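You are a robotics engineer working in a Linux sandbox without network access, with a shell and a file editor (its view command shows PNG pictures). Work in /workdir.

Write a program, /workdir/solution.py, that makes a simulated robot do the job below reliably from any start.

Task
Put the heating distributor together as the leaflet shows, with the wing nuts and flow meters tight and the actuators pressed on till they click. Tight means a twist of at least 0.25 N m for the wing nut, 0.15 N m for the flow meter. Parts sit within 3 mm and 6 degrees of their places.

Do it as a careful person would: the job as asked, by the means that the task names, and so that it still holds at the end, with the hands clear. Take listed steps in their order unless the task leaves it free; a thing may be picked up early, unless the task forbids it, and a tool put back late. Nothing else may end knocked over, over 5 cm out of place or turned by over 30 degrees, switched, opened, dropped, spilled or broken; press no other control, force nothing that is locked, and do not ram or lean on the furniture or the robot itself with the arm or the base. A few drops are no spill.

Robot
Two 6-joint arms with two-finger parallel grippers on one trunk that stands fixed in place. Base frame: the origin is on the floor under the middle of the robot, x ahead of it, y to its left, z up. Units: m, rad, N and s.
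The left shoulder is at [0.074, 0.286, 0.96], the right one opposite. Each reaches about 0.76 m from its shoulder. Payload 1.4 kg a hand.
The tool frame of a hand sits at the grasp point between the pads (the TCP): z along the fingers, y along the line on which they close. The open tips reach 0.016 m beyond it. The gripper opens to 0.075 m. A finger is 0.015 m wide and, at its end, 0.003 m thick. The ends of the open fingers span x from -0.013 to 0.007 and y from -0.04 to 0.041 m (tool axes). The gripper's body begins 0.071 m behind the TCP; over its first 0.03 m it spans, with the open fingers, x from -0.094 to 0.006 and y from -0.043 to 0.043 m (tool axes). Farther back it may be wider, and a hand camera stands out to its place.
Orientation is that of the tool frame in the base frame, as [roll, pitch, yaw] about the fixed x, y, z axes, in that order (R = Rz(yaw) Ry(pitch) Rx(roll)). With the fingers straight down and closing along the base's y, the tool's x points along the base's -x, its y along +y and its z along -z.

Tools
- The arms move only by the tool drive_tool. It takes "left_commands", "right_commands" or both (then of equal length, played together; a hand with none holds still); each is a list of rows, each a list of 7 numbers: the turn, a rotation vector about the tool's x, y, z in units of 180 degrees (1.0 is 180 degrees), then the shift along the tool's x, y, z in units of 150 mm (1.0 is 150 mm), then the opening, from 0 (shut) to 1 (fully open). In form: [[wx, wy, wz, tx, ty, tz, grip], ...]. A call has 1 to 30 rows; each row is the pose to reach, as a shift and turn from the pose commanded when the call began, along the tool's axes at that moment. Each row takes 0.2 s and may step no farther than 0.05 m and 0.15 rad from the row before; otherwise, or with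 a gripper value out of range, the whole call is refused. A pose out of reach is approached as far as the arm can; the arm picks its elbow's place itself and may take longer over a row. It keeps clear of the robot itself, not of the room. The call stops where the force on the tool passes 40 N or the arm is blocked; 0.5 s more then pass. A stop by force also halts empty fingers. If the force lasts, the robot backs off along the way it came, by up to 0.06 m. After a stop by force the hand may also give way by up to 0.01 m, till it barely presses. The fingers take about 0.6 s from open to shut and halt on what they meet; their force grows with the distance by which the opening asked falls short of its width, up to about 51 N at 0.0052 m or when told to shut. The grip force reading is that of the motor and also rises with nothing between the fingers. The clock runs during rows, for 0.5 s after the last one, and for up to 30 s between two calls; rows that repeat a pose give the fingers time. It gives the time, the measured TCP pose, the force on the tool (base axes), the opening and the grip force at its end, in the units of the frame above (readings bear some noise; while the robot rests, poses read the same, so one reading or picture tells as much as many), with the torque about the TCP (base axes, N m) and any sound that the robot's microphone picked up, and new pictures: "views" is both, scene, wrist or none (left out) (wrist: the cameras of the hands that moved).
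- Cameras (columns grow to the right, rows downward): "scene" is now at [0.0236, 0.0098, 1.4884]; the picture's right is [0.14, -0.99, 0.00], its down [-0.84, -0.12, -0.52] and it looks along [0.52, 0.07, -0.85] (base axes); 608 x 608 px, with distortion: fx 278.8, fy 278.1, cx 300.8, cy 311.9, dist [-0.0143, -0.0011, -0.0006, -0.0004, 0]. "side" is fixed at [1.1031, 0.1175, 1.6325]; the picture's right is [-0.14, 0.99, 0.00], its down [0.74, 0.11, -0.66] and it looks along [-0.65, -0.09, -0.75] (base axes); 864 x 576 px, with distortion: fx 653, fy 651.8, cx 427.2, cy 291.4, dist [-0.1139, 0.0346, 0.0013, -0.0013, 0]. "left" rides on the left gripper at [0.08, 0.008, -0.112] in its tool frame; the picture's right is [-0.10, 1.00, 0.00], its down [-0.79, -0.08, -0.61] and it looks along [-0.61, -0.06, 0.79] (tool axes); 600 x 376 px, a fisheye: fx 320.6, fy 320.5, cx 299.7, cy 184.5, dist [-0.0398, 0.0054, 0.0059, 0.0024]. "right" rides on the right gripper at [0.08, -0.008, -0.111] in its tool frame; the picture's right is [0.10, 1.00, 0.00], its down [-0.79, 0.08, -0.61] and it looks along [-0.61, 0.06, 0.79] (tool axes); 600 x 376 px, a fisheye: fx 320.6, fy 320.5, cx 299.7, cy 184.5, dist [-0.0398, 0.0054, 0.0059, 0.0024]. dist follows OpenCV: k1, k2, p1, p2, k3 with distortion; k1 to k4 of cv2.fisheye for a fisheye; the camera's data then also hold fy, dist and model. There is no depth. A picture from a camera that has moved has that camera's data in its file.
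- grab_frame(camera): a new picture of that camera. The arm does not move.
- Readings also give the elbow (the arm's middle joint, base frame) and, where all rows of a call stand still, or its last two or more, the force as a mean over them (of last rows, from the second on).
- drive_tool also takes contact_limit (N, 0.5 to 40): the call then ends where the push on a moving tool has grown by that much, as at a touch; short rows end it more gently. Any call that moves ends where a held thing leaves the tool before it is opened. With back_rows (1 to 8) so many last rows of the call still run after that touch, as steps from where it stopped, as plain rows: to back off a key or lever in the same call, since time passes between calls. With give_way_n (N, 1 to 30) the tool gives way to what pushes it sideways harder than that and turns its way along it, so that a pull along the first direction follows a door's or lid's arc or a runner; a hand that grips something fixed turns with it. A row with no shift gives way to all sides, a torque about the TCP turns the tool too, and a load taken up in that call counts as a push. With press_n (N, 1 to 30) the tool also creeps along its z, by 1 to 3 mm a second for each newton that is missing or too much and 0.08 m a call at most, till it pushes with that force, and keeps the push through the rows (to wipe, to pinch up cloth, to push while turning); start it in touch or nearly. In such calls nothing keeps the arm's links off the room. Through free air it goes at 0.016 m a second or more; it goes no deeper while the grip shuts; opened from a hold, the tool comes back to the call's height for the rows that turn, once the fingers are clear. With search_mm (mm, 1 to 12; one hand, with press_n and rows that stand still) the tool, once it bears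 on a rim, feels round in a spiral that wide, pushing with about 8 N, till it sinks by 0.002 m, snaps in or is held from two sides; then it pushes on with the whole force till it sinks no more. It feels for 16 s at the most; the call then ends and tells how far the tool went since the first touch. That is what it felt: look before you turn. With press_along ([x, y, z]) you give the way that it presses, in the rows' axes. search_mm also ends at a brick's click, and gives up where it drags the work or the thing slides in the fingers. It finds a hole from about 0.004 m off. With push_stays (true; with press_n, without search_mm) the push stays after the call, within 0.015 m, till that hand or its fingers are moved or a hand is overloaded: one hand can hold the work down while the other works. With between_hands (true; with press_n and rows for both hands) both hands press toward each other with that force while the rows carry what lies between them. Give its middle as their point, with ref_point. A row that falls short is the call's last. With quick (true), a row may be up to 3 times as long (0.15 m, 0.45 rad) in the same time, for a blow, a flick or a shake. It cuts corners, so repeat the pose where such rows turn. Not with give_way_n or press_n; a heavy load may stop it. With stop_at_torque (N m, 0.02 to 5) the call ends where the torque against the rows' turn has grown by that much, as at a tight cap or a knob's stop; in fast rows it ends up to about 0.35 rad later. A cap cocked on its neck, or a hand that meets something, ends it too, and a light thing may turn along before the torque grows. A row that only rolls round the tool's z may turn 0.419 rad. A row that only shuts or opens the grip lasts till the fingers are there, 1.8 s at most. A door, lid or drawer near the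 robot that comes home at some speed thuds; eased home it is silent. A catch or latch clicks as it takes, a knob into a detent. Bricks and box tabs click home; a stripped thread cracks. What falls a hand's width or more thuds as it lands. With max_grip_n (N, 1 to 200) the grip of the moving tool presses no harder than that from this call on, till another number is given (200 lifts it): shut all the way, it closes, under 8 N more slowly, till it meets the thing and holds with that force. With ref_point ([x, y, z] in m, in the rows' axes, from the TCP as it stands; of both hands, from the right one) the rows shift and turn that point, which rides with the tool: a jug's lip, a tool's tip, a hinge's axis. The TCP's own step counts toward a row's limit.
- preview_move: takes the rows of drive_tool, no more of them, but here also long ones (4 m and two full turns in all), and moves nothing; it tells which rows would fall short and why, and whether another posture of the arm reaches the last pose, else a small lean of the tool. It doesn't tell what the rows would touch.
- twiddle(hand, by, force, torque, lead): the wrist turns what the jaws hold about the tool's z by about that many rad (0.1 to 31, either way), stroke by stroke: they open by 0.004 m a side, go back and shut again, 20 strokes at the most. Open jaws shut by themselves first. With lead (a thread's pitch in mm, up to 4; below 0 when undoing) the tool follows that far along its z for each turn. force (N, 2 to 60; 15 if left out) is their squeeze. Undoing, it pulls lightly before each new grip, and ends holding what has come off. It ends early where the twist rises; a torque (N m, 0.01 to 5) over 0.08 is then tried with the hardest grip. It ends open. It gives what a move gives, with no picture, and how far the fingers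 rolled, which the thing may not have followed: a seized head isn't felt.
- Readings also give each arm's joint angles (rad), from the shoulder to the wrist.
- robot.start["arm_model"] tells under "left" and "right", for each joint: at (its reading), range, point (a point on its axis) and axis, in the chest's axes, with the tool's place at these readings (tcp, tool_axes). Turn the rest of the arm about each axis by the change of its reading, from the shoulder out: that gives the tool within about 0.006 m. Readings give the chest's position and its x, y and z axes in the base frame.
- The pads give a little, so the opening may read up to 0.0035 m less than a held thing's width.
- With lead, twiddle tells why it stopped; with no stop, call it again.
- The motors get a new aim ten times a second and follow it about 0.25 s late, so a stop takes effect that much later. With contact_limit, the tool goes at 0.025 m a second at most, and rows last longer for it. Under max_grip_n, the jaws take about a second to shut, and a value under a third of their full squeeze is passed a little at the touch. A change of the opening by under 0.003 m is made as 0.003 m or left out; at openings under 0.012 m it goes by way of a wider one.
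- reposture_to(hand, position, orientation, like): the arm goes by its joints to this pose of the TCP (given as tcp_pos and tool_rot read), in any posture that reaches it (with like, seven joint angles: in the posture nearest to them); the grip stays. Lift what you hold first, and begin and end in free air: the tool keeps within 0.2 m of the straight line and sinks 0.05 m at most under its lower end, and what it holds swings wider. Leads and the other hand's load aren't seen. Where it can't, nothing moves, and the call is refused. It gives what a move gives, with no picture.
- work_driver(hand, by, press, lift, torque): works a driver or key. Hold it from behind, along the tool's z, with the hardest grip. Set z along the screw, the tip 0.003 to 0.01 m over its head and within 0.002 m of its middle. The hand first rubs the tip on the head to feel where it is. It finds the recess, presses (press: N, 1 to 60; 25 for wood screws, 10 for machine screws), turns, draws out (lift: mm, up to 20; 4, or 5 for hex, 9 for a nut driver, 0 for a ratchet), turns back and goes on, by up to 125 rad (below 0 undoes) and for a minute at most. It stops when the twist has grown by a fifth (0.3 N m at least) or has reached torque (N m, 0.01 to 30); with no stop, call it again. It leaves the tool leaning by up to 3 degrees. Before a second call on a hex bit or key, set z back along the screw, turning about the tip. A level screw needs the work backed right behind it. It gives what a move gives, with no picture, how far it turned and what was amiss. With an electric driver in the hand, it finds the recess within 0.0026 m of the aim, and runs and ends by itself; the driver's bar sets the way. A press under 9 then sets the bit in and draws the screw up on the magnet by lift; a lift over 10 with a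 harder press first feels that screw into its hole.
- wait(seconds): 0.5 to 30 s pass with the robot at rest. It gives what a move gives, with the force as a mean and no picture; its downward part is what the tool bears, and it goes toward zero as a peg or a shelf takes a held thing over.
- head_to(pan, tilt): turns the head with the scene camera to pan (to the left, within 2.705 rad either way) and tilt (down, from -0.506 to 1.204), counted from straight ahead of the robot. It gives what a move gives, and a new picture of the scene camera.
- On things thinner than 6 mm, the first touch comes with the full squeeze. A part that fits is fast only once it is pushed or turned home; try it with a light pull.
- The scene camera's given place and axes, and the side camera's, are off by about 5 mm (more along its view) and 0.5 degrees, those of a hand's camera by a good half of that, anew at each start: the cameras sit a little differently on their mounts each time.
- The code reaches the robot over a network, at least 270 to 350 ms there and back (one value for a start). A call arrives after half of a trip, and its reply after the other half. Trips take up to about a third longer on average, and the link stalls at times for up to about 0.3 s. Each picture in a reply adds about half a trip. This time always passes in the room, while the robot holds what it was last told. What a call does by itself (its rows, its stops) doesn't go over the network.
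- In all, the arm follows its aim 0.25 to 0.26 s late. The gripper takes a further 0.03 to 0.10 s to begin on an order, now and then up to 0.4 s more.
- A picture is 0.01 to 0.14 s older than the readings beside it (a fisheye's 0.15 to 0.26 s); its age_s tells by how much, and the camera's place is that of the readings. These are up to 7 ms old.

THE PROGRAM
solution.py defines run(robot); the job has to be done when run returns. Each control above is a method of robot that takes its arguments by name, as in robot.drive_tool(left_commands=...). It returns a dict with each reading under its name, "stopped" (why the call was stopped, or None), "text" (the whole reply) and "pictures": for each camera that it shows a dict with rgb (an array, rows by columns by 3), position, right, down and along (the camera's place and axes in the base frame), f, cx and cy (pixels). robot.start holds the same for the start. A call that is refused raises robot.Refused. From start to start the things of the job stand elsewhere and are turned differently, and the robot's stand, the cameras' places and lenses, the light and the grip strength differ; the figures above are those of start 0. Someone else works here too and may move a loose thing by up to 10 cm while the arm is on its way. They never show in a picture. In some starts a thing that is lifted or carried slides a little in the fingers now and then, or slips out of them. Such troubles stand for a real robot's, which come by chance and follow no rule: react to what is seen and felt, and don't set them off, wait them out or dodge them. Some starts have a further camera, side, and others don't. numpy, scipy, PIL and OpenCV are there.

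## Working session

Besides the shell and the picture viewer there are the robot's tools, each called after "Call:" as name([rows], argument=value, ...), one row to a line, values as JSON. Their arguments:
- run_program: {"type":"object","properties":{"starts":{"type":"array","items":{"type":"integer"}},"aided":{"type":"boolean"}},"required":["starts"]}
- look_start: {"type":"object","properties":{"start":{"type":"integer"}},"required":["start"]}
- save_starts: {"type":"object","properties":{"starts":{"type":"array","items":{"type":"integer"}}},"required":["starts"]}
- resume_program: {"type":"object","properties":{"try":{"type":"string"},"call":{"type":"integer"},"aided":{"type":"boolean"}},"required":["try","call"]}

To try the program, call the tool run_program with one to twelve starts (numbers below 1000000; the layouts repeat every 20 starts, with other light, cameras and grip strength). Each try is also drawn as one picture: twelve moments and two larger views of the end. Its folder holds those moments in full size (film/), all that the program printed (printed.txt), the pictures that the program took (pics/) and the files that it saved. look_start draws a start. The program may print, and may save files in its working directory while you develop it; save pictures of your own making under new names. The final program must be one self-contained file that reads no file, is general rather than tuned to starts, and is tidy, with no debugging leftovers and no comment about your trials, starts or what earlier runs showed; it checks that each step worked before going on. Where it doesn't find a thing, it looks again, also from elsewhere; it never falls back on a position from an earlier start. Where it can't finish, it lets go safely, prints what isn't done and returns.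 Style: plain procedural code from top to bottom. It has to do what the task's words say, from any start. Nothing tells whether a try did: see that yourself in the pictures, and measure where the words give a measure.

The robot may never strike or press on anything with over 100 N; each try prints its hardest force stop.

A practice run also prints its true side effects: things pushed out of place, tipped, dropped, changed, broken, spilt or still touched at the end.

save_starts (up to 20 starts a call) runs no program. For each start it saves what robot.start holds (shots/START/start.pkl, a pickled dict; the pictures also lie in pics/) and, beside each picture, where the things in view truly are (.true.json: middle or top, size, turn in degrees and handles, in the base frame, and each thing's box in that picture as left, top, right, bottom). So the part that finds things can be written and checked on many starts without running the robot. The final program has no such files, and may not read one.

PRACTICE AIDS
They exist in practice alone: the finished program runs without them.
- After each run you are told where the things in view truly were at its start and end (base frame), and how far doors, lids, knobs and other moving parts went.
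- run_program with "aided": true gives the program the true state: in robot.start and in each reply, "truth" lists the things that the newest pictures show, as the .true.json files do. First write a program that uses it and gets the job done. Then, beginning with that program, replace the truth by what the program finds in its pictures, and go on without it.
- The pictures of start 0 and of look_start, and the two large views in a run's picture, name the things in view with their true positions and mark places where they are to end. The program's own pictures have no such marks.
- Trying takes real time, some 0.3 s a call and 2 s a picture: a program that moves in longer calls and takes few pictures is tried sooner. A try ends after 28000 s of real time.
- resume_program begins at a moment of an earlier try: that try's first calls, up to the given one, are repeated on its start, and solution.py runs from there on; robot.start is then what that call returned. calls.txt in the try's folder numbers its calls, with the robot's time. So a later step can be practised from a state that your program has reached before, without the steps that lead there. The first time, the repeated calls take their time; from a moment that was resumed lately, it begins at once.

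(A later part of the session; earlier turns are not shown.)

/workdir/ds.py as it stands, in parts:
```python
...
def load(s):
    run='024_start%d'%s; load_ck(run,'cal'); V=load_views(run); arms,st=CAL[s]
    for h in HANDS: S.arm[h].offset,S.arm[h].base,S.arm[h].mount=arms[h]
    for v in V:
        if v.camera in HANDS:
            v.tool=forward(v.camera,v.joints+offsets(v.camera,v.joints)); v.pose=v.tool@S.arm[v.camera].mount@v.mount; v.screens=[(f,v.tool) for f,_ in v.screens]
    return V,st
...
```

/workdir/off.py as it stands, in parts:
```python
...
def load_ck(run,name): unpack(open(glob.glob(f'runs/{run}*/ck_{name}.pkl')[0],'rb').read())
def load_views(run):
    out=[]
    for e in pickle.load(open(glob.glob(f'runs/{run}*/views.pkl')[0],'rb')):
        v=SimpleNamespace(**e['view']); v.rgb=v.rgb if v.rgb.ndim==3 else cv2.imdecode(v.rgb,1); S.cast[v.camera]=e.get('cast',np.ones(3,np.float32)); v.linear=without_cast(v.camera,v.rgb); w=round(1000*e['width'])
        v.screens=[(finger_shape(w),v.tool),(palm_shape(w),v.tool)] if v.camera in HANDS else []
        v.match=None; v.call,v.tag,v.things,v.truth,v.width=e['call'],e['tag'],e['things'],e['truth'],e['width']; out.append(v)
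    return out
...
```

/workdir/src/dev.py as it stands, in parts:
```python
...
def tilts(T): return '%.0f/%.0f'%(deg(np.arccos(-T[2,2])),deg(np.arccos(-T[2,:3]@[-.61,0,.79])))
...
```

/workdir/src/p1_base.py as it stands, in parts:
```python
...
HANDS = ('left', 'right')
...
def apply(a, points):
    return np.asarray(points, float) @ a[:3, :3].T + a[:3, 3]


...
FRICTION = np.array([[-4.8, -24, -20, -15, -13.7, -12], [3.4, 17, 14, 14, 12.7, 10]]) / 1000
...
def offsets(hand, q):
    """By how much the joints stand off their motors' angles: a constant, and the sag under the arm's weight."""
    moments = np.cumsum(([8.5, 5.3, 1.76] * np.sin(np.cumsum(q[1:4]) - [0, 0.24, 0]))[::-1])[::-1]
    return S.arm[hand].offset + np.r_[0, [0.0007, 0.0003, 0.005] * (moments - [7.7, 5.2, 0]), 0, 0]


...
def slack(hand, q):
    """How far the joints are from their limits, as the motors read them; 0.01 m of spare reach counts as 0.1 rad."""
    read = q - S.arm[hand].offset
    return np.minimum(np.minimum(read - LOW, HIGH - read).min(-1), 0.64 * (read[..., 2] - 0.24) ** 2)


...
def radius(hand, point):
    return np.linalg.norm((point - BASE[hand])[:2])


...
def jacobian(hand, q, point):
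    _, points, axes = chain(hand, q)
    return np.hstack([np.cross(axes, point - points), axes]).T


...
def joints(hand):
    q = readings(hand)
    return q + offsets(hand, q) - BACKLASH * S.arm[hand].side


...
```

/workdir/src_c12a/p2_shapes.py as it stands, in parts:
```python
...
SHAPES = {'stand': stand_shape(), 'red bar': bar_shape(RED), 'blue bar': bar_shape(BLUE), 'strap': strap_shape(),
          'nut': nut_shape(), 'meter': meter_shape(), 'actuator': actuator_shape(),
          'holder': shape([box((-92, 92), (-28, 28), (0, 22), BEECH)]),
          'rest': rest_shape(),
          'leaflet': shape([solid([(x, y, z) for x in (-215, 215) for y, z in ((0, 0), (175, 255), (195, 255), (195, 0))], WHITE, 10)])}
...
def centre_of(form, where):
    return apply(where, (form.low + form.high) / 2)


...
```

View /workdir/v/b.png

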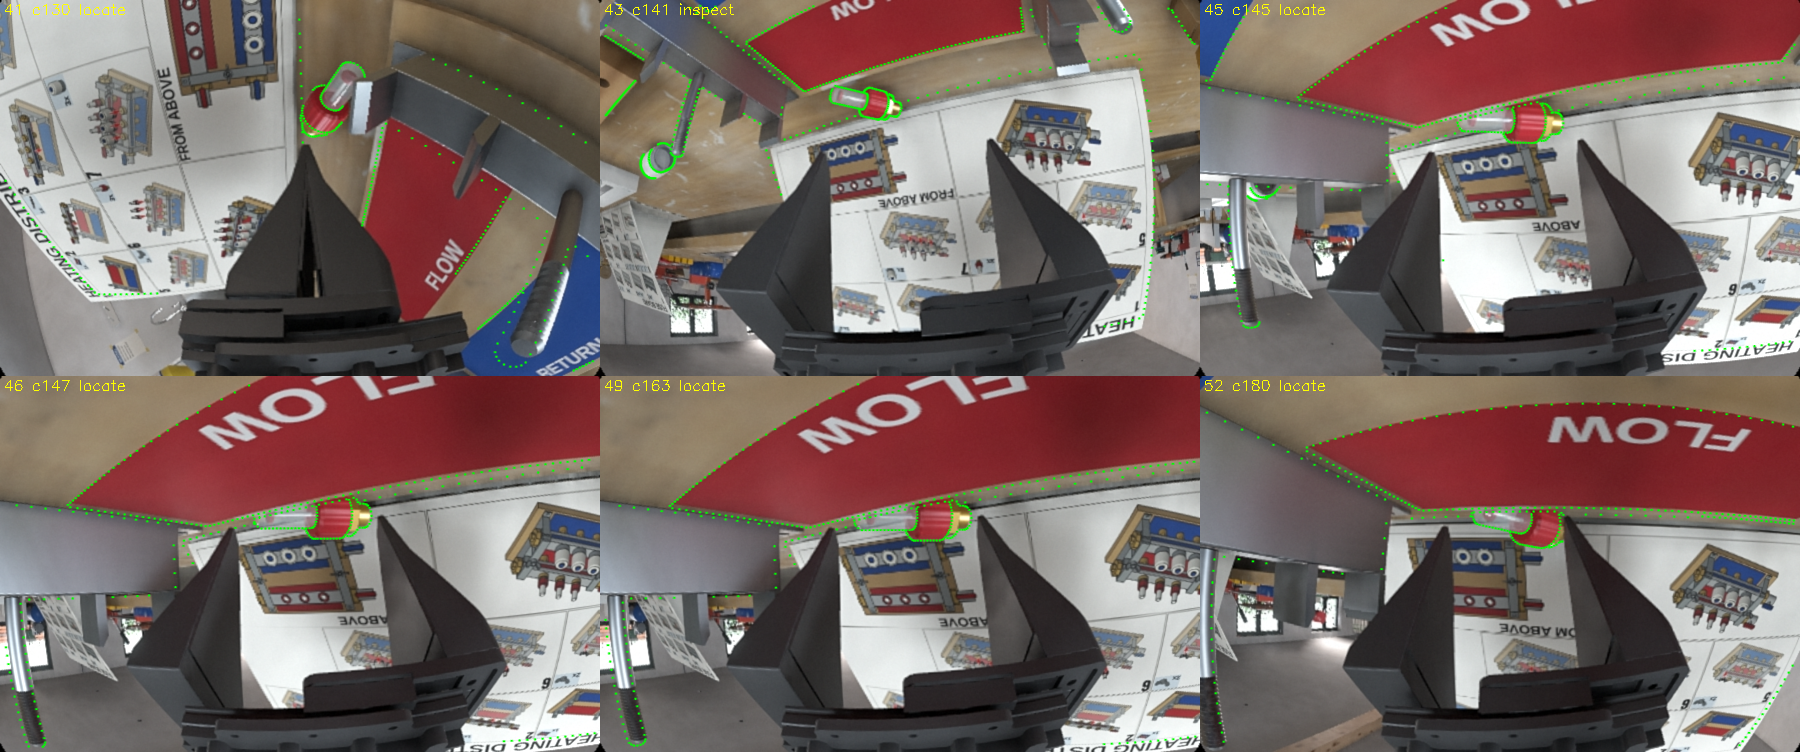

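View /workdir/v/a.png

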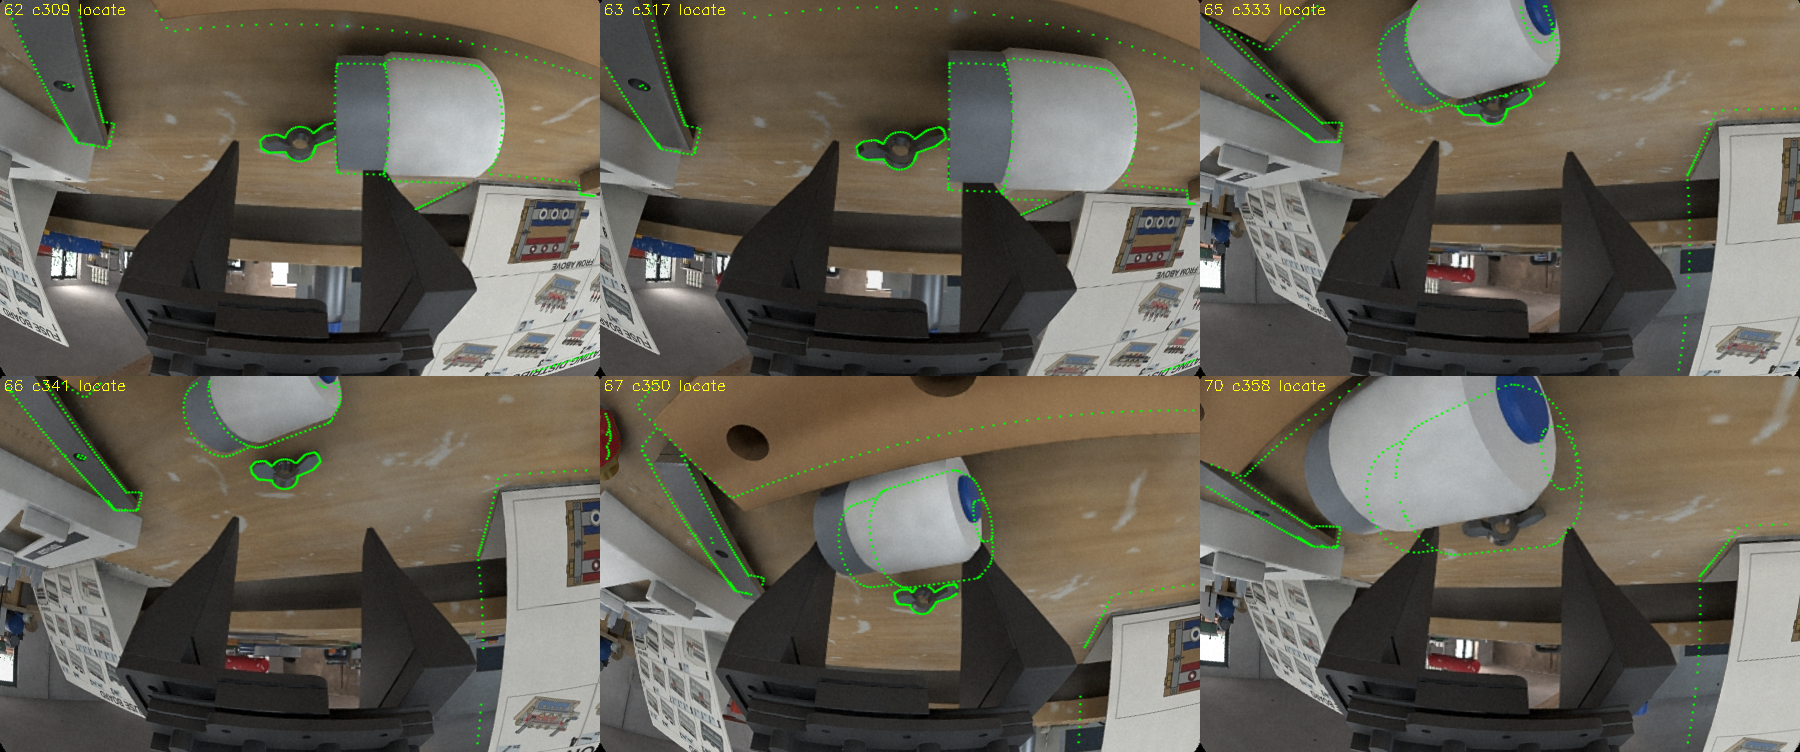

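```bash
cd /workdir && cat > t.py <<'EOF'
exec(open("off.py").read())
load_ck('047_start316','cal')
for v in load_views('047_start316'):
    if 300<v.call<368: print(v.call,v.tool[:3,3],tilts(v.tool),v.joints.round(2),round(slack(v.camera,v.joints+offsets(v.camera,v.joints)),3),[ (k,centre_of(SHAPES[k],P).round(3)) for k,P in v.things if k in('nut','actuator') and P[0,3]>.6])
load_ck('047_start319','cal')
for v in load_views('047_start319'):
    if 125<v.call<190: print(v.call,v.tool[:3,3],tilts(v.tool),v.joints.round(2),round(slack(v.camera,v.joints+offsets(v.camera,v.joints)),3),[ (k,centre_of(SHAPES[k],P).round(3)) for k,P in v.things if k in('meter',) and P[0,3]>.6],[t['centre'] for t in v.truth if t['name']=='flow meter' and t['centre'][0]>.6])
EOF
OMP_NUM_THREADS=1 python3 t.py | cut -c1-250; cat src/p4_plan.py
```

```text
304 [ 0.6494 -0.2432  0.7909] 40/78 [0.13 0.94 1.31 0.14 0.14 0.17] 0.734 [('actuator', array([ 0.618, -0.208,  0.762])), ('nut', array([ 0.681, -0.249,  0.748]))]
309 [ 0.6589 -0.2469  0.7725] 40/78 [0.12 1.02 1.25 0.13 0.16 0.18] 0.655 [('actuator', array([ 0.618, -0.208,  0.762])), ('nut', array([ 0.681, -0.25 ,  0.749]))]
317 [ 0.6712 -0.2483  0.7641] 39/77 [0.12 1.09 1.13 0.18 0.15 0.16] 0.509 [('actuator', array([ 0.618, -0.208,  0.762])), ('nut', array([ 0.681, -0.25 ,  0.748]))]
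331 [ 0.6415 -0.252   0.8394] 35/73 [0.09 0.88 1.19 0.39 0.01 0.01] 0.576 [('actuator', array([ 0.618, -0.208,  0.762])), ('nut', array([ 0.689, -0.238,  0.75 ]))]
333 [ 0.6663 -0.2186  0.7957] 41/79 [0.22 1.11 0.95 0.45 0.46 0.63] 0.326 [('actuator', array([ 0.618, -0.208,  0.762])), ('nut', array([ 0.69 , -0.237,  0.747]))]
341 [ 0.6662 -0.2124  0.8108] 36/74 [0.22 1.18 0.72 0.68 0.41 0.64] 0.146 [('actuator', array([ 0.618, -0.208,  0.762])), ('nut', array([ 0.69 , -0.238,  0.748]))]
350 [ 0.6288 -0.2212  0.7603] 24/61 [0.19 1.38 0.46 0.97 0.32 0.62] 0.03 [('actuator', array([ 0.618, -0.208,  0.762])), ('nut', array([ 0.701, -0.236,  0.751]))]
353 [ 0.6558 -0.2352  0.8349] 35/72 [0.12 0.97 1.03 0.47 0.02 0.02] 0.399 [('actuator', array([ 0.618, -0.208,  0.762])), ('nut', array([ 0.696, -0.238,  0.746]))]
355 [ 0.6669 -0.2154  0.7952] 41/78 [0.23 1.12 0.93 0.47 0.46 0.63] 0.301 [('actuator', array([ 0.618, -0.208,  0.762])), ('nut', array([ 0.692, -0.238,  0.747]))]
358 [ 0.6714 -0.2265  0.7685] 41/78 [0.21 1.19 0.9  0.43 0.47 0.63] 0.278 [('actuator', array([ 0.618, -0.208,  0.762])), ('nut', array([ 0.696, -0.238,  0.748]))]
364 [ 0.6867 -0.233   0.7572] 40/78 [0.19 1.32 0.69 0.52 0.46 0.6 ] 0.129 [('actuator', array([ 0.618, -0.208,  0.762])), ('nut', array([ 0.696, -0.238,  0.748]))]
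127 [0.4446 0.1342 0.8493] 1/39 [-0.42  0.76  1.29  1.02  0.01 -0.  ] 0.515 [('meter', array([0.725, 0.05 , 0.753]))] [[0.725, 0.049, 0.753]]
130 [0.684  0.0446 0.8115] 47/58 [-0.45  1.1   1.11  0.15 -0.43 -1.99] 0.068 [('meter', array([0.724, 0.047, 0.752]))] [[0.725, 0.049, 0.753]]
134 [0.7066 0.0459 0.792 ] 48/58 [-0.43  1.23  0.93  0.18 -0.42 -1.99] 0.069 [('meter', array([0.724, 0.048, 0.752]))] [[0.725, 0.049, 0.753]]
141 [0.634  0.1245 0.8661] 34/71 [-0.3   0.99  0.87  0.64  0.01 -0.  ] 0.252 [('meter', array([0.724, 0.059, 0.756]))] [[0.726, 0.056, 0.753]]
143 [0.636  0.0827 0.8744] 33/51 [-0.29  0.91  1.07  0.52  0.04 -1.43] 0.445 [('meter', array([0.726, 0.057, 0.754]))] [[0.726, 0.056, 0.753]]
145 [0.6797 0.0747 0.7897] 48/85 [-0.34  1.15  0.98  0.12  0.08  0.07] 0.348 [('meter', array([0.725, 0.058, 0.753]))] [[0.726, 0.056, 0.753]]
147 [0.6941 0.0689 0.775 ] 48/86 [-0.34  1.27  0.81  0.17  0.1   0.1 ] 0.205 [('meter', array([0.724, 0.059, 0.753]))] [[0.726, 0.056, 0.753]]
159 [0.6156 0.0979 0.854 ] 46/83 [-0.36  0.77  1.42  0.09 -0.    0.01] 0.886 [('meter', array([0.725, 0.057, 0.754]))] [[0.726, 0.056, 0.753]]
161 [0.6758 0.0766 0.7856] 47/84 [-0.34  1.15  0.99  0.13  0.09  0.09] 0.361 [('meter', array([0.724, 0.059, 0.753]))] [[0.726, 0.056, 0.753]]
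163 [0.6931 0.0702 0.7745] 47/85 [-0.34  1.27  0.8   0.18  0.11  0.1 ] 0.202 [('meter', array([0.724, 0.059, 0.753]))] [[0.726, 0.056, 0.753]]
175 [0.6133 0.0988 0.8545] 46/83 [-0.36  0.76  1.43  0.09  0.    0.01] 0.907 [('meter', array([0.727, 0.062, 0.755]))] [[0.731, 0.06, 0.753]]
177 [0.6677 0.069  0.7863] 45/82 [-0.37  1.14  0.99  0.16 -0.05 -0.21] 0.36 [('meter', array([0.726, 0.061, 0.753]))] [[0.731, 0.06, 0.753]]
180 [0.688  0.0624 0.775 ] 46/83 [-0.36  1.27  0.79  0.21 -0.03 -0.2 ] 0.195 [('meter', array([0.727, 0.062, 0.753]))] [[0.731, 0.06, 0.753]]
# ---------------------------------------------------------------- keeping clear

PARKED = {hand: np.array([yaw, -0.3, 1.9, 1.1, 0, 0]) for hand, yaw in zip(HANDS, (1.3, -1.3))}


def hand_points(width):
    """Points on the hand at an opening, and the room that each needs."""
    return hand_points_mm(3 * int(np.ceil(width / 0.003 - 0.01)))


@functools.lru_cache(None)
def hand_points_mm(width):
    fingers = skin(finger_shape(width), 0.005)
    tips = [(x, side * (width / 2000 + y), z) for side in (-1, 1) for x, y, z in ((.006, .003, .016), (-.0075, .002, .0145))]
    fingers = np.vstack([fingers, tips])
    body = np.vstack([skin(palm_shape(width), 0.016), skin(CAMERA, 0.016)])
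    wrist = np.linspace(-LINKS[5], (-0.044, 0, -0.125), 3)
    return np.vstack([fingers, body, wrist]), np.r_[0.001 + 0.05 * (0.016 - fingers[:, 2]), [0.007] * len(body), [0.045] * 3]


@functools.lru_cache(None)
def hand_corners(width):
    """The outermost points of the hand and of the room that it needs."""
    points, room = hand_points(width)
    points = (points[:, None] + room[:, None, None] * unit(np.array(list(itertools.product((-1, 0, 1), repeat=3))))).reshape(-1, 3)
    return points[ConvexHull(points).vertices]


@functools.lru_cache(None)
def load_points(kind):
    return skin(SHAPES[kind], 0.012 if 'bar' in kind else 0.006)


def arm_points(hand, q, width):
    tool, points, _ = chain(hand, q)
    near, room = hand_points(width)
    links = [np.linspace(points[2], points[3], 8), np.linspace(points[3], points[4], 3)]
    return np.vstack([apply(tool, near)] + links), np.r_[room, np.full(11, 0.045)]


def spare(form, points, room, enough=0.03):
    """The least spare room between a shape and points in its frame."""
    outside = np.maximum(form.low - points, points - form.high).max(1)
    near = outside - room < enough
    if not near.any():
        return enough
    beyond = np.maximum.reduceat(points[near] @ form.planes[:, :3].T + form.planes[:, 3], form.first, axis=1).min(1)
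    return min(enough, (np.maximum(beyond, outside[near]) - room[near]).min())


def gap(points, room, left_out=(), enough=0.03, floor=TABLE):
    """The least spare room between points and the table, the trunk and the things."""
    room = np.broadcast_to(room, len(points))
    least = min((points[:, 2] - room).min() - floor, spare(TRUNK, points, room + 0.012, enough))
    least = min(least, (np.maximum(on_map(S.clutter, points), points[:, 2] - TABLE - 0.04) - room).min())
    low, high = points.min(0) - room.max() - enough, points.max(0) + room.max() + enough
    for thing in S.things:
        corners = apply(thing.pose, thing.shape.corners)
        if (corners.max(0) > low).all() and (corners.min(0) < high).all() and thing not in left_out:
            least = spare(thing.shape, (points - thing.pose[:3, 3]) @ thing.pose[:3, :3], room, least)
    return least


def lies_free(thing, where):
    """Whether a thing can be laid down at a pose."""
    points = apply(where, load_points(thing.kind))
    if thing.kind in BARS and ground_level(thing.kind, where[:3, 3]) > TABLE:
        return gap(points, 0.005, [thing] + things_of('rest')) > 0
    feet = points[points[:, 2] < TABLE + 0.012]
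    return on_map(S.table, feet).min() > 0.005 and gap(points + Z * np.clip(TABLE + 0.013 - points[:, 2:], 0, 1), 0.012, [thing]) > 0


def free_spots(thing, shunned=None):
    """Places on the table within easy reach, each with a cost for being near the edge or anything else."""
    spots = np.array(list(itertools.product(np.arange(0.22, 0.66, 0.03), np.arange(-0.5, 0.7, 0.04), [TABLE])))
    spots = spots[(on_map(S.table, spots) > 0.025) & (spots[:, 1] > things_of('stand')[0].pose[1, 3] - 0.48)]
    found = []
    for spot in spots:
        if remoteness(spot) < 0.58 and (shunned is None or np.linalg.norm((shunned - spot)[:, :2], axis=1).min() > 0.08):
            room = min(gap(spot + np.outer([0.01, 0.03], Z), 0, [thing], 0.06, 0), on_map(S.bare, spot) + 0.02)
            if room > 0.028:
                found.append((spot, 3 * max(0, 1 - on_map(S.table, spot) / 0.07) + 3 * (1 - room / 0.06)))
    return found


def arm_gap(hand, q, width, left_out=()):
    return gap(*arm_points(hand, q, width), left_out)


def travel_gap(hand, q):
    """Spare room round the arm and its load."""
    arm = S.arm[hand]
    if arm.load is None:
        return arm_gap(hand, q, max(arm.width, opening(hand)))
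    points, room = arm_points(hand, q, opening(hand))
    carried = apply(forward(hand, q) @ arm.hold, load_points(arm.load.kind))
    return gap(np.vstack([points, carried]), np.r_[room, np.full(len(carried), 0.002)], [arm.load])


def sweep(start, goal, stride):
    """Evenly spaced joint positions after `start` up to `goal`, with the tool about `stride` apart."""
    count = int(max(np.abs(goal - start) * [0.5, 0.4, 0.35, 0.3, 0.25, 0.25]) / stride) + 1
    return list(np.linspace(start, goal, count + 1)[1:])


def route(hand, goal, margin=0.02):
    """Corners of a way to a joint position that keeps `margin` clear, or as clear as its ends are."""
    start = joints(hand)
    ends = [(forward(hand, q)[:3, 3], travel_gap(hand, q) - 0.002) for q in (start, goal)]

    def passable(a, b):
        for q in sweep(a, b, 0.015):
            point = forward(hand, q)[:3, 3]
            if travel_gap(hand, q) < min([margin] + [spare + 8 * margin * np.linalg.norm(point - end) for end, spare in ends]):
                return False
        return True

    def ways_out(q):
        tool = forward(hand, q)
        outs = [solve_joints(hand, lifted(backed(tool, back), up), 0.05)
                for back, up in ((0, 0.04), (0.05, 0), (0, 0.09), (0.06, 0.06), (0, 0.15), (0.1, 0.1))]
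        outs += [q + [0, -0.4, 0.3, 0, 0, 0], q + [0, -0.7, 0.5, 0, 0, 0]]
        return [q] + [out for out in outs if out is not None and slack(hand, out) > 0.05 and passable(q, out)]

    if passable(start, goal):
        return [start, goal]
    pairs = sorted(itertools.product(ways_out(start), ways_out(goal)),
                   key=lambda pair: np.abs(np.diff([start, *pair, goal], axis=0)).max(1).sum())
    for a, b in pairs:
        if passable(a, b):
            return [start, a, b, goal]
    for a, b in pairs[::-1] * 3:
        between = (a + b) / 2 + S.random.normal(0, 0.3, 6) + [0, -0.3, 0, 0, 0, 0]
        if slack(hand, between) > 0.05 and passable(a, between) and passable(between, b):
            return [start, a, between, b, goal]
    if margin > 0.005:
        return route(hand, goal, margin / 2)
    raise failure(hand, 'no clear way for the %s arm' % hand)


def travel(hand, goal, margin=0.02, width=None):
    """Go to a joint position, round whatever is in the way."""
    arm = S.arm[hand]
    if goal is not PARKED[hand]:
        park(HANDS[hand == 'left'])
    arm.target = forward(hand, goal)
    corners = route(hand, goal, margin)
    stride = 0.035 if arm.load is None else 0.022
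    path = [q for a, b in zip(corners, corners[1:]) if b is not a for q in sweep(a, b, stride)]
    if not follow(hand, path[:-1] + sweep(([corners[0]] + path)[-2], goal, stride / 2.5), width):
        raise failure(hand, 'the %s arm was stopped on its way' % hand)


def park(hand):
    if np.abs(joints(hand) - PARKED[hand]).max() > 0.2:
        travel(hand, PARKED[hand], 0.028)
```

```bash
cd /workdir && cat > t.py <<'EOF'
exec(open("off.py").read())
import os
for d in sorted(glob.glob('runs/046_start*')):
    r=d[5:]; L=[]
    for f in glob.glob(d+'/ck_*.pkl'):
        c,k=pickle.load(open(f,'rb')); L.append((c,os.path.basename(f)[3:-4],k))
    c,n,k=max(L,key=lambda e:e[0])
    print(r,c,n,*[ (1000*(k['arm'][h].lag-FRICTION).mean(0)).round().astype(int) for h in HANDS])
EOF
OMP_NUM_THREADS=1 python3 t.py | cut -c1-250; grep -h "at grasp" runs/04[67]*/log.txt | sed 's/.*at grasp \[//; s/\] mm.*//' | awk '{d=sqrt($1*$1+$2*$2+$3*$3); n++; if(d>2)a++; if(d>3)b++; if(d>5)c++} END{print n,a,b,c}'; grep "at grasp" runs/04[67]*/log.txt | sed 's/at grasp \[/ /; s/\] mm.*//' | awk '{d=sqrt($3*$3+$4*$4+$5*$5); if(d>2.8)print}' | cut -c6-
```

```text
046_start201 1014 actuator3 [  0  -3   8 -10  12   1] [ 9 -4  0  5 -1  6]
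046_start202 2378 meter3 [ 5  0  1 -1  6  4] [-1  6 -3  1  4 -1]
046_start205 1561 actuator3 [-1  5 -4  1  7 -1] [ -7   7 -16  15   0  12]
046_start206 1016 actuator3 [ 4  2 -4 -1  2  5] [ 0  4 -3  2  3  1]
046_start207 426 nut1 [ 1  0  4 -2 -4  2] [ 0  3  0 -1 -1  1]
046_start208 1199 actuator2 [ 1  3 -3  2 -2  3] [-1  3 -7  7 -8  9]
046_start209 1106 actuator3 [ 0  4 -6  5 -5 -1] [ 1 -4  5 -5 -9  1]
046_start210 1490 actuator2 [ -2  -5   6   0 -14   1] [-3  3  0 -2  0 -3]
046_start211 479 nut1 [ 1  5 -4  6 -1 -2] [ 0  5  2 -3  5 -2]
046_start216 1694 actuator2 [ 0 -1  2  0  2  1] [ 0  6 -9 14  6 18]
046_start217 1041 actuator3 [ 2 -1  6 -5 -4 -1] [ 0  5  0 -2 -5  6]
046_start218 1211 actuator3 [ 2  1 -4  0  0  5] [ 9 -7 12 -4 -2  2]
307 43 19 9
046_start202/log.txt:[189 t476]  -3.3  4.   2.2
046_start205/log.txt:[1504 t3633]   0.3 -0.2  3. 
046_start206/log.txt:[362 t994]   0.4  0.5 -3.4
046_start209/log.txt:[66 t186]  -3.2  0.4  1.5
046_start210/log.txt:[197 t542]  -0.6  0.6  2.9
046_start210/log.txt:[330 t825]  -0.2 -0.2 -5.3
046_start210/log.txt:[442 t1080]   11.3  -6.6 -14.5
046_start210/log.txt:[472 t1144]   10.   -3.  -14.5
046_start210/log.txt:[1383 t3648]  -1.5 -0.8 -8.9
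046_start211/log.txt:[159 t375]   0.3  0.3 -2.9
046_start216/log.txt:[1709 t3992]  7.  0.1 6.2
047_start307/log.txt:[219 t594]   -4.4   1.1 -13.2
047_start310/log.txt:[210 t506]  0.8 1.4 5.2
047_start310/log.txt:[227 t543]  1.9 1.  2.9
047_start316/log.txt:[173 t484]  0.  2.5 2.1
047_start316/log.txt:[325 t800]  -0.9  0.4 -3. 
047_start319/log.txt:[154 t435]  -3.3 -0.2 -7.7
047_start319/log.txt:[170 t466]  -3.2  0.4 -3.5
047_start319/log.txt:[187 t498]   2.5  0.3 -2.1
047_start319/log.txt:[366 t891]   0.3 -0.5  3. 
```

```bash
cd /workdir && grep -h " PT " runs/047_start3{07,16,10}/log.txt | grep -v text | sed 's/stopped in row/STOP/; s/(left hand)//; s/(right hand)//' | cut -c1-190; grep -h PRESS runs/046_start2{02,16}/log.txt | cut -c1-150 | head -24
```

```text
[234 t639] PT aims left r 0.55 38/75
[235 t642] PT aims 4 lag [ 0.    0.03  0.01  0.04 -0.   -0.  ] [-0.3 -0.  -0.2] mm [-0.   0.1 -0. ] deg [-1.5, -0.6, 4.4] None
[236 t643] PT aims 8 lag [-0.    0.05  0.03  0.07 -0.   -0.  ] [-0.7 -0.  -0.6] mm [-0.   0.2  0. ] deg [1.24, -0.11, 6.68] None
[237 t645] PT aims 12 lag [-0.    0.08  0.04  0.12 -0.   -0.  ] [-1.5 -0.  -2.2] mm [-0.   0.2  0. ] deg [1.82, -0.11, 11.96] None
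[238 t647] PT aims 15 lag [-0.    0.07  0.03  0.17 -0.   -0.  ] [-3.2  0.2 -3. ] mm [-0.   0.6  0. ] deg [0.39, -0.41, 9.75] None
[240 t651] PT aims 18 lag [ 0.  0.  0. -0.  0.  0.] [-0.2  0.2  0.3] mm [-0.  -0.1  0.1] deg [-1.2, 0.6, 1.1] None
[245 t661] PT press left r 0.55 38/75
[246 t668] PT press 12 lag [ 0.    0.04 -0.   -0.    0.    0.  ] [ 0.   0.5 -1.4] mm [0.  0.1 0. ] deg [-13.07, -0.3, 13.69] None
[247 t675] PT press 20 lag [ 0.    0.03  0.01 -0.01 -0.   -0.  ] [ 0.4  0.5 -2.5] mm [-0.   0.3 -0. ] deg [-18.13, -0.1, 21.27] None
[248 t682] PT press 26 lag [ 0.    0.03  0.02 -0.02  0.   -0.  ] [ 0.5  0.3 -3.4] mm [0.1 0.7 0. ] deg [-21.55, -0.25, 27.01] None
[249 t684] PT press 30 lag [ 0.    0.04  0.02 -0.02  0.01  0.  ] [2.3 0.9 0.6] mm [0.2 0.4 0.2] deg [-22.94, 0.1, 29.92] STOP 10 : the force on the tool passed its limit at 46 N (the reading
[250 t689] PT press 30 lag [ 0.    0.03  0.04 -0.04  0.01  0.  ] [2.5 0.9 0.9] mm [0.3 0.9 0.3] deg [-16.42, -0.03, 19.74] STOP 17 : the force on the tool passed its limit at 40 N (the readi
[256 t700] PT quick left r 0.55 38/76
[258 t704] PT quick 20 lag [-0.    0.13  0.07  0.23  0.   -0.  ] [-0.3  0.7 -0.6] mm [0.1 0.  0.1] deg [1.51, 0.17, 16.03] STOP 4 : the arm was blocked (hand on something outside); the comma
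[261 t709] PT quick 28 lag [-0.    0.19  0.09  0.34 -0.   -0.  ] [-1.4  1.4 -0.6] mm [ 0.  -0.4  0.1] deg [4.93, -0.33, 22.08] STOP 4 : the arm was blocked (hand on something outside); the c
[264 t714] PT quick 36 lag [-0.    0.24  0.11  0.42 -0.   -0.  ] [-5.1  0.2 -3.3] mm [-0.1  0.3 -0. ] deg [6.45, 0.43, 24.61] STOP 4 : the arm was blocked (hand on something outside); the co
[125 t367] PT aims left r 0.47 37/75
[126 t369] PT aims 4 lag [-0.    0.02  0.01  0.04 -0.   -0.  ] [-0.3  0.2 -0.2] mm [0.  0.1 0. ] deg [-1.6, 1.2, 4.9] None
[127 t371] PT aims 8 lag [ 0.    0.04  0.03  0.07 -0.    0.  ] [-0.6  0.3 -0.5] mm [0.1 0.2 0. ] deg [-0.72, 0.07, 7.83] None
[128 t372] PT aims 12 lag [0.   0.06 0.04 0.12 0.   0.  ] [-1.4  0.7 -1.5] mm [0.2 0.3 0. ] deg [-0.6, 0.3, 11.47] None
[129 t374] PT aims 15 lag [ 0.    0.06  0.04  0.14 -0.   -0.  ] [-2.6  1.1 -2. ] mm [ 0.3  0.7 -0. ] deg [-0.9, 0.57, 10.42] None
[130 t376] PT aims 18 lag [-0.    0.07  0.06  0.18 -0.    0.  ] [-3.6  1.3 -2.9] mm [ 0.2  0.8 -0.1] deg [2.41, -1.57, 12.95] None
[131 t378] PT aims 21 lag [ 0.    0.09  0.05  0.21 -0.01  0.  ] [-3.9  1.5 -3.3] mm [0.2 0.8 0. ] deg [1.25, -0.92, 14.45] None
[133 t381] PT aims 24 lag [-0.  0.  0. -0.  0. -0.] [-0.4 -0.1  0.2] mm [-0.1 -0.  -0.1] deg [-0.4, -1.2, 2.2] None
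[138 t391] PT press left r 0.47 37/75
[139 t398] PT press 12 lag [ 0.    0.04 -0.    0.   -0.    0.  ] [ 0.1  0.3 -0.5] mm [-0. -0.  0.] deg [-7.1, 3.14, 14.57] None
[140 t405] PT press 20 lag [ 0.    0.04 -0.    0.   -0.    0.  ] [ 0.1  0.2 -1.4] mm [-0. -0.  0.] deg [-11.89, 5.43, 22.06] None
[141 t412] PT press 26 lag [ 0.    0.04 -0.    0.01 -0.    0.  ] [ 0.2  0.1 -2.2] mm [-0. -0.  0.] deg [-15.88, 7.16, 27.78] None
[142 t418] PT press 30 lag [ 0.    0.03 -0.    0.   -0.    0.  ] [ 0.1 -0.1 -2.6] mm [ 0.1  0.1 -0. ] deg [-18.0, 8.17, 31.59] None
[143 t425] PT press 30 lag [ 0.    0.03 -0.    0.   -0.    0.  ] [ 0.1 -0.1 -2.6] mm [ 0.1  0.1 -0. ] deg [-17.9, 8.07, 31.81] None
[149 t436] PT quick left r 0.47 37/75
[151 t440] PT quick 20 lag [ 0.    0.11  0.07  0.22  0.   -0.  ] [-0.6 -0.3 -0.4] mm [ 0.   0.1 -0.1] deg [2.07, -0.86, 14.42] STOP 4 : the arm was blocked (hand on something outside); the c
[154 t445] PT quick 28 lag [-0.    0.15  0.09  0.31 -0.   -0.  ] [-0.7  0.3 -0.7] mm [-0.2  0.  -0.2] deg [1.32, -1.8, 22.25] STOP 4 : the arm was blocked (hand on something outside); the co
[157 t450] PT quick 36 lag [0.   0.2  0.12 0.4  0.   0.  ] [-2.1  0.4 -1.6] mm [0.  0.2 0. ] deg [3.36, -0.93, 28.94] STOP 4 : the arm was blocked (hand on something outside); the commanded 
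[82 t242] PT aims right r 0.44 37/75
[83 t244] PT aims 4 lag [ 0.    0.02  0.02  0.04  0.   -0.  ] [-0. -0.  0.] mm [-0.   0.1 -0. ] deg [-0.6, -0.6, 6.2] None
[84 t246] PT aims 8 lag [-0.    0.04  0.03  0.07  0.   -0.  ] [-0.7 -0.1 -0.9] mm [-0.   0.2 -0. ] deg [-0.11, -0.16, 8.21] None
[85 t248] PT aims 12 lag [-0.    0.04  0.04  0.12 -0.   -0.  ] [-1.5 -0.3 -1.3] mm [-0.1  0.4  0. ] deg [1.56, 0.22, 7.75] None
[86 t249] PT aims 15 lag [-0.    0.05  0.05  0.14 -0.   -0.  ] [-2.1 -0.4 -2. ] mm [-0.1  0.5  0. ] deg [3.0, 0.36, 9.54] None
[87 t251] PT aims 18 lag [-0.    0.06  0.06  0.18  0.   -0.  ] [-3.3 -0.6 -3.4] mm [-0.2  0.7  0. ] deg [2.95, 0.7, 11.47] None
[88 t253] PT aims 21 lag [-0.    0.07  0.05  0.21  0.   -0.  ] [-4.1 -0.8 -4.3] mm [-0.2  0.8  0. ] deg [2.59, 0.14, 13.29] None
[90 t256] PT aims 24 lag [ 0.  0.  0. -0.  0. -0.] [-0.2 -0.1  0.4] mm [-0.  -0.1  0. ] deg [-2.5, 0.2, 2.5] None
[95 t266] PT press right r 0.44 37/75
[96 t273] PT press 12 lag [-0.    0.03 -0.    0.01 -0.   -0.  ] [ 0.1  0.2 -1. ] mm [-0.  -0.  -0.1] deg [-7.92, -1.16, 14.69] None
[97 t280] PT press 20 lag [-0.    0.03 -0.    0.01 -0.   -0.  ] [ 0.1  0.  -2.2] mm [-0.   0.  -0.1] deg [-12.16, -2.01, 21.92] None
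[98 t286] PT press 26 lag [-0.    0.03 -0.    0.01 -0.   -0.  ] [ 0.2 -0.1 -2.9] mm [ 0.  -0.  -0.1] deg [-14.59, -2.56, 27.69] None
[99 t293] PT press 30 lag [-0.    0.02 -0.    0.01 -0.   -0.  ] [ 0.2  0.  -3.4] mm [ 0.  -0.  -0.1] deg [-17.0, -2.96, 31.63] None
[100 t300] PT press 30 lag [-0.    0.02 -0.    0.01 -0.   -0.  ] [ 0.1  0.2 -3.4] mm [ 0.  -0.  -0.1] deg [-17.25, -2.94, 31.76] None
[106 t311] PT quick right r 0.44 37/75
[108 t315] PT quick 20 lag [-0.01  0.08  0.07  0.2   0.   -0.  ] [-3.8  1.2 -4.7] mm [-0.3  1.4  0.2] deg [0.25, -0.49, 14.49] None
[110 t319] PT quick 28 lag [-0.    0.14  0.08  0.32  0.   -0.01] [-1.3 -0.1 -0.6] mm [ 0.2 -0.4 -0. ] deg [3.47, 0.68, 16.68] STOP 4 : the arm was blocked (hand on something outside); the co
[113 t324] PT quick 36 lag [-0.    0.17  0.11  0.39  0.01 -0.  ] [-2.4  0.  -1.1] mm [0.2 0.3 0.2] deg [7.6, 1.34, 21.72] STOP 4 : the arm was blocked (hand on something outside); the comman
[2435 t4917] PRESS 4 [ 4.  -0.5  2.5] mm [-0.3 -1.3  0. ] deg [2.0, 0.2, 5.7] False
[2447 t4939] PRESS 4 [3.2 0.5 2.2] mm [ 0.  -0.7  0.2] deg [0.3, 1.2, 5.8] False
[2448 t4941] PRESS 12 [ 1.8  0.9 -3.1] mm [-0.  -0.6  0.3] deg [7.44, -1.66, 8.76] False
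[2457 t4959] PRESS 4 [4.  0.4 2.6] mm [ 0.1 -0.9 -0.1] deg [-0.4, 0.5, 6.2] False
[2458 t4961] PRESS 12 [-1.5  0.7 -0.2] mm [ 0.2  0.5 -0.1] deg [3.32, -0.56, 10.33] False
[2468 t4981] PRESS 4 [ 3.  -1.4  1.4] mm [-0.2 -1.1  0. ] deg [0.5, 0.3, 6.7] False
[2479 t5001] PRESS 4 [ 2.2 -2.2  1.4] mm [-0.4 -0.8 -0.4] deg [-0.3, 0.6, 5.9] False
[2488 t5018] PRESS 4 [ 3.1 -1.6  0.3] mm [-0.4 -1.2 -0. ] deg [2.4, -1.1, 4.7] False
[2499 t5043] PRESS 4 [3.3 0.9 2.7] mm [-0.  -1.2  0.3] deg [1.3, 0.6, 6.3] False
[2508 t5062] PRESS 4 [4.8 0.2 2. ] mm [ 0.  -1.5  0.1] deg [2.3, -0.6, 5.2] False
[2517 t5079] PRESS 4 [ 0.9 -0.6  1.1] mm [ 0.  -0.4 -0.2] deg [3.4, -1.8, 5.3] False
[2526 t5097] PRESS 4 [ 2.9 -1.2  1.8] mm [-0.4 -1.1  0.1] deg [0.9, -1.0, 5.0] False
[2535 t5115] PRESS 4 [2.9 0.2 1.3] mm [-0.2 -1.1  0.2] deg [0.9, -0.1, 6.9] False
[2545 t5134] PRESS 4 [ 1.6 -1.1  1.4] mm [-0.  -0.7 -0.3] deg [1.3, -0.4, 6.3] False
[1594 t3751] PRESS 4 [ 0.9  0.5 -0.9] mm [ 0.1 -0.1  0.3] deg [-1.3, 0.7, 5.5] False
[1603 t3768] PRESS 4 [-0.1 -1.2 -2.3] mm [-0.1 -0.1 -0.2] deg [-2.3, 0.1, 6.7] False
[1604 t3770] PRESS 12 [-5.2  1.4 -5.6] mm [ 0.7  1.6 -0.2] deg [0.29, 0.06, 8.31] False
[1665 t3904] PRESS 4 [ 0.   0.6 -1.4] mm [ 0.2 -0.1  0.1] deg [0.1, 1.1, 6.1] False
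[1679 t3929] PRESS 4 [ 0.1 -0.  -0.4] mm [0.  0.1 0.2] deg [0.3, 1.2, 6.8] False
[1689 t3947] PRESS 4 [-0.1 -0.6 -1.3] mm [-0.1 -0.  -0.4] deg [-2.6, 1.0, 5.4] False
[1690 t3949] PRESS 12 [-6.5  3.2 -4.6] mm [0.7 2.1 0.4] deg [-0.46, 0.11, 7.71] False
[1787 t4161] PRESS 4 [ 2.9 -0.4  1. ] mm [-0.1 -0.8 -0. ] deg [0.6, 1.1, 6.3] False
[1796 t4176] PRESS 4 [ 2.5 -0.3  0.3] mm [-0.1 -0.6 -0. ] deg [2.1, 0.6, 6.1] False
[1805 t4193] PRESS 4 [ 2.2 -1.4  0.8] mm [-0.4 -0.8 -0.3] deg [-1.1, 0.3, 6.0] False
```

```bash
cd /workdir && cat > t.py <<'EOF'
exec(open("off.py").read())
for d in sorted(glob.glob('runs/046_start*')):
    r=d[5:]; load_ck(r,'cal'); L=open(d+'/log.txt').read().split('\n'); n=0
    for v in load_views(r):
        if v.tag=='press' and n<4:
            n+=1; h=v.camera; q=v.joints+offsets(h,v.joints); J=jacobian(h,q,apply(v.tool,.015*Z))
            P=[l for l in L if 'PRESS' in l and v.call<int(l[1:].split()[0])<v.call+16]
            print(r[-3:],v.call,h,'r %.2f'%radius(h,v.tool[:3,3]),tilts(v.tool),'slack %.2f'%slack(h,q),'lever',J[2].round(2),[(l.split()[3],l.split(']')[-2].split(',')[-1].strip(),l.split()[-1][0]) for l in P][-3:])
EOF
OMP_NUM_THREADS=1 python3 t.py | cut -c1-220
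```

```text
201 862 right r 0.57 40/78 slack 0.56 lever [-0.   -0.56 -0.38 -0.13 -0.    0.  ] [('4', '6.2', 'F'), ('12', '11.78', 'F'), ('18', '14.9', 'F')]
201 937 left r 0.58 40/78 slack 0.58 lever [ 0.   -0.55 -0.38 -0.13  0.   -0.  ] [('4', '4.7', 'F'), ('12', '8.25', 'F'), ('18', '13.57', 'F')]
201 1006 left r 0.54 35/72 slack 0.65 lever [ 0.   -0.52 -0.36 -0.11  0.   -0.  ] [('4', '5.8', 'F'), ('12', '10.57', 'F'), ('18', '15.36', 'F')]
202 2431 left r 0.56 46/84 slack 0.60 lever [ 0.   -0.58 -0.4  -0.15 -0.    0.  ] [('4', '5.7', 'F')]
202 2442 left r 0.56 45/82 slack 0.47 lever [ 0.   -0.58 -0.39 -0.14 -0.03  0.  ] [('4', '5.8', 'F'), ('12', '8.76', 'F'), ('4', '6.2', 'F')]
202 2455 left r 0.56 45/83 slack 0.44 lever [ 0.   -0.58 -0.39 -0.14  0.03  0.  ] [('4', '6.2', 'F'), ('12', '10.33', 'F'), ('4', '6.7', 'F')]
202 2465 left r 0.56 60/97 slack 1.23 lever [ 0.   -0.58 -0.43 -0.2  -0.    0.  ] [('4', '6.7', 'F'), ('4', '5.9', 'F')]
205 1399 left r 0.33 5/42 slack 0.45 lever [ 0.   -0.31 -0.23  0.02  0.    0.  ] [('12', '10.94', 'F'), ('18', '16.62', 'F'), ('23', '20.3', 'T')]
205 1483 left r 0.34 5/43 slack 0.45 lever [-0.   -0.32 -0.23  0.02  0.   -0.  ] [('18', '14.69', 'F'), ('23', '18.86', 'F'), ('28', '20.35', 'T')]
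205 1552 left r 0.35 6/43 slack 0.43 lever [-0.   -0.33 -0.23  0.02  0.   -0.  ] [('12', '10.7', 'F'), ('18', '14.28', 'F'), ('23', '19.38', 'T')]
206 887 left r 0.43 10/48 slack 0.46 lever [ 0.   -0.4  -0.25 -0.    0.   -0.  ] [('18', '14.81', 'F'), ('23', '14.83', 'F'), ('28', '19.17', 'T')]
206 950 left r 0.43 10/48 slack 0.44 lever [ 0.   -0.41 -0.25  0.    0.    0.  ] [('18', '14.3', 'F'), ('23', '15.26', 'F'), ('28', '19.65', 'T')]
206 1008 left r 0.45 15/53 slack 0.54 lever [ 0.   -0.43 -0.27 -0.02 -0.    0.  ] [('18', '12.04', 'F'), ('23', '15.7', 'F'), ('28', '21.41', 'T')]
208 1129 left r 0.52 30/67 slack 0.58 lever [ 0.   -0.5  -0.34 -0.09 -0.   -0.  ] [('12', '10.7', 'F'), ('18', '13.18', 'F'), ('23', '17.74', 'T')]
208 1193 left r 0.55 35/73 slack 0.61 lever [ 0.   -0.53 -0.36 -0.11  0.   -0.  ] [('4', '7.4', 'F'), ('12', '11.38', 'F'), ('18', '16.09', 'T')]
209 968 left r 0.47 20/58 slack 0.47 lever [ 0.   -0.47 -0.3  -0.05  0.   -0.  ] [('4', '7.7', 'F'), ('12', '14.07', 'F'), ('18', '18.36', 'T')]
209 1019 left r 0.49 25/62 slack 0.50 lever [ 0.   -0.49 -0.32 -0.07  0.   -0.  ] [('12', '13.6', 'F'), ('18', '16.62', 'F'), ('23', '21.15', 'T')]
209 1098 left r 0.51 30/68 slack 0.47 lever [ 0.   -0.52 -0.34 -0.09  0.   -0.  ] [('12', '11.98', 'F'), ('18', '16.55', 'F'), ('23', '22.78', 'T')]
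210 1326 left r 0.38 10/48 slack 0.41 lever [ 0.   -0.38 -0.25 -0.   -0.    0.  ] [('12', '12.3', 'F'), ('18', '16.65', 'F'), ('23', '20.42', 'T')]
210 1483 left r 0.39 15/52 slack 0.51 lever [ 0.   -0.4  -0.27 -0.02  0.   -0.  ] [('4', '8.0', 'F'), ('12', '12.12', 'F'), ('18', '18.43', 'T')]
216 1591 left r 0.66 60/98 slack 0.55 lever [ 0.   -0.65 -0.45 -0.2  -0.   -0.  ] [('4', '5.5', 'F'), ('4', '6.7', 'F'), ('12', '8.31', 'F')]
216 1601 left r 0.66 60/98 slack 0.39 lever [ 0.   -0.64 -0.43 -0.18 -0.04  0.  ] [('4', '6.7', 'F'), ('12', '8.31', 'F')]
216 1662 left r 0.65 60/98 slack 0.48 lever [ 0.   -0.63 -0.43 -0.18 -0.04  0.  ] [('4', '6.1', 'F')]
216 1673 left r 0.65 60/98 slack 0.50 lever [ 0.   -0.63 -0.43 -0.18  0.03 -0.  ] [('4', '6.8', 'F')]
217 913 left r 0.41 10/47 slack 0.44 lever [-0.   -0.39 -0.25  0.    0.   -0.  ] [('4', '10.0', 'F'), ('12', '10.48', 'F'), ('18', '18.66', 'T')]
217 971 left r 0.43 10/48 slack 0.42 lever [ 0.   -0.41 -0.25 -0.   -0.    0.  ] [('12', '11.25', 'F'), ('18', '16.57', 'F'), ('23', '20.33', 'T')]
217 1032 left r 0.45 15/53 slack 0.51 lever [ 0.   -0.43 -0.28 -0.02  0.   -0.  ] [('18', '14.61', 'F'), ('23', '17.55', 'F'), ('28', '22.9', 'T')]
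218 1038 left r 0.51 26/63 slack 0.49 lever [-0.   -0.49 -0.32 -0.07  0.   -0.  ] [('12', '10.39', 'F'), ('18', '15.19', 'F'), ('23', '21.92', 'T')]
218 1118 left r 0.48 20/58 slack 0.53 lever [-0.   -0.46 -0.3  -0.05 -0.    0.  ] [('18', '13.28', 'F'), ('23', '15.97', 'F'), ('28', '19.3', 'T')]
218 1204 left r 0.49 25/63 slack 0.62 lever [-0.   -0.48 -0.32 -0.07 -0.    0.  ] [('12', '11.05', 'F'), ('18', '11.95', 'F'), ('23', '19.47', 'T')]
```

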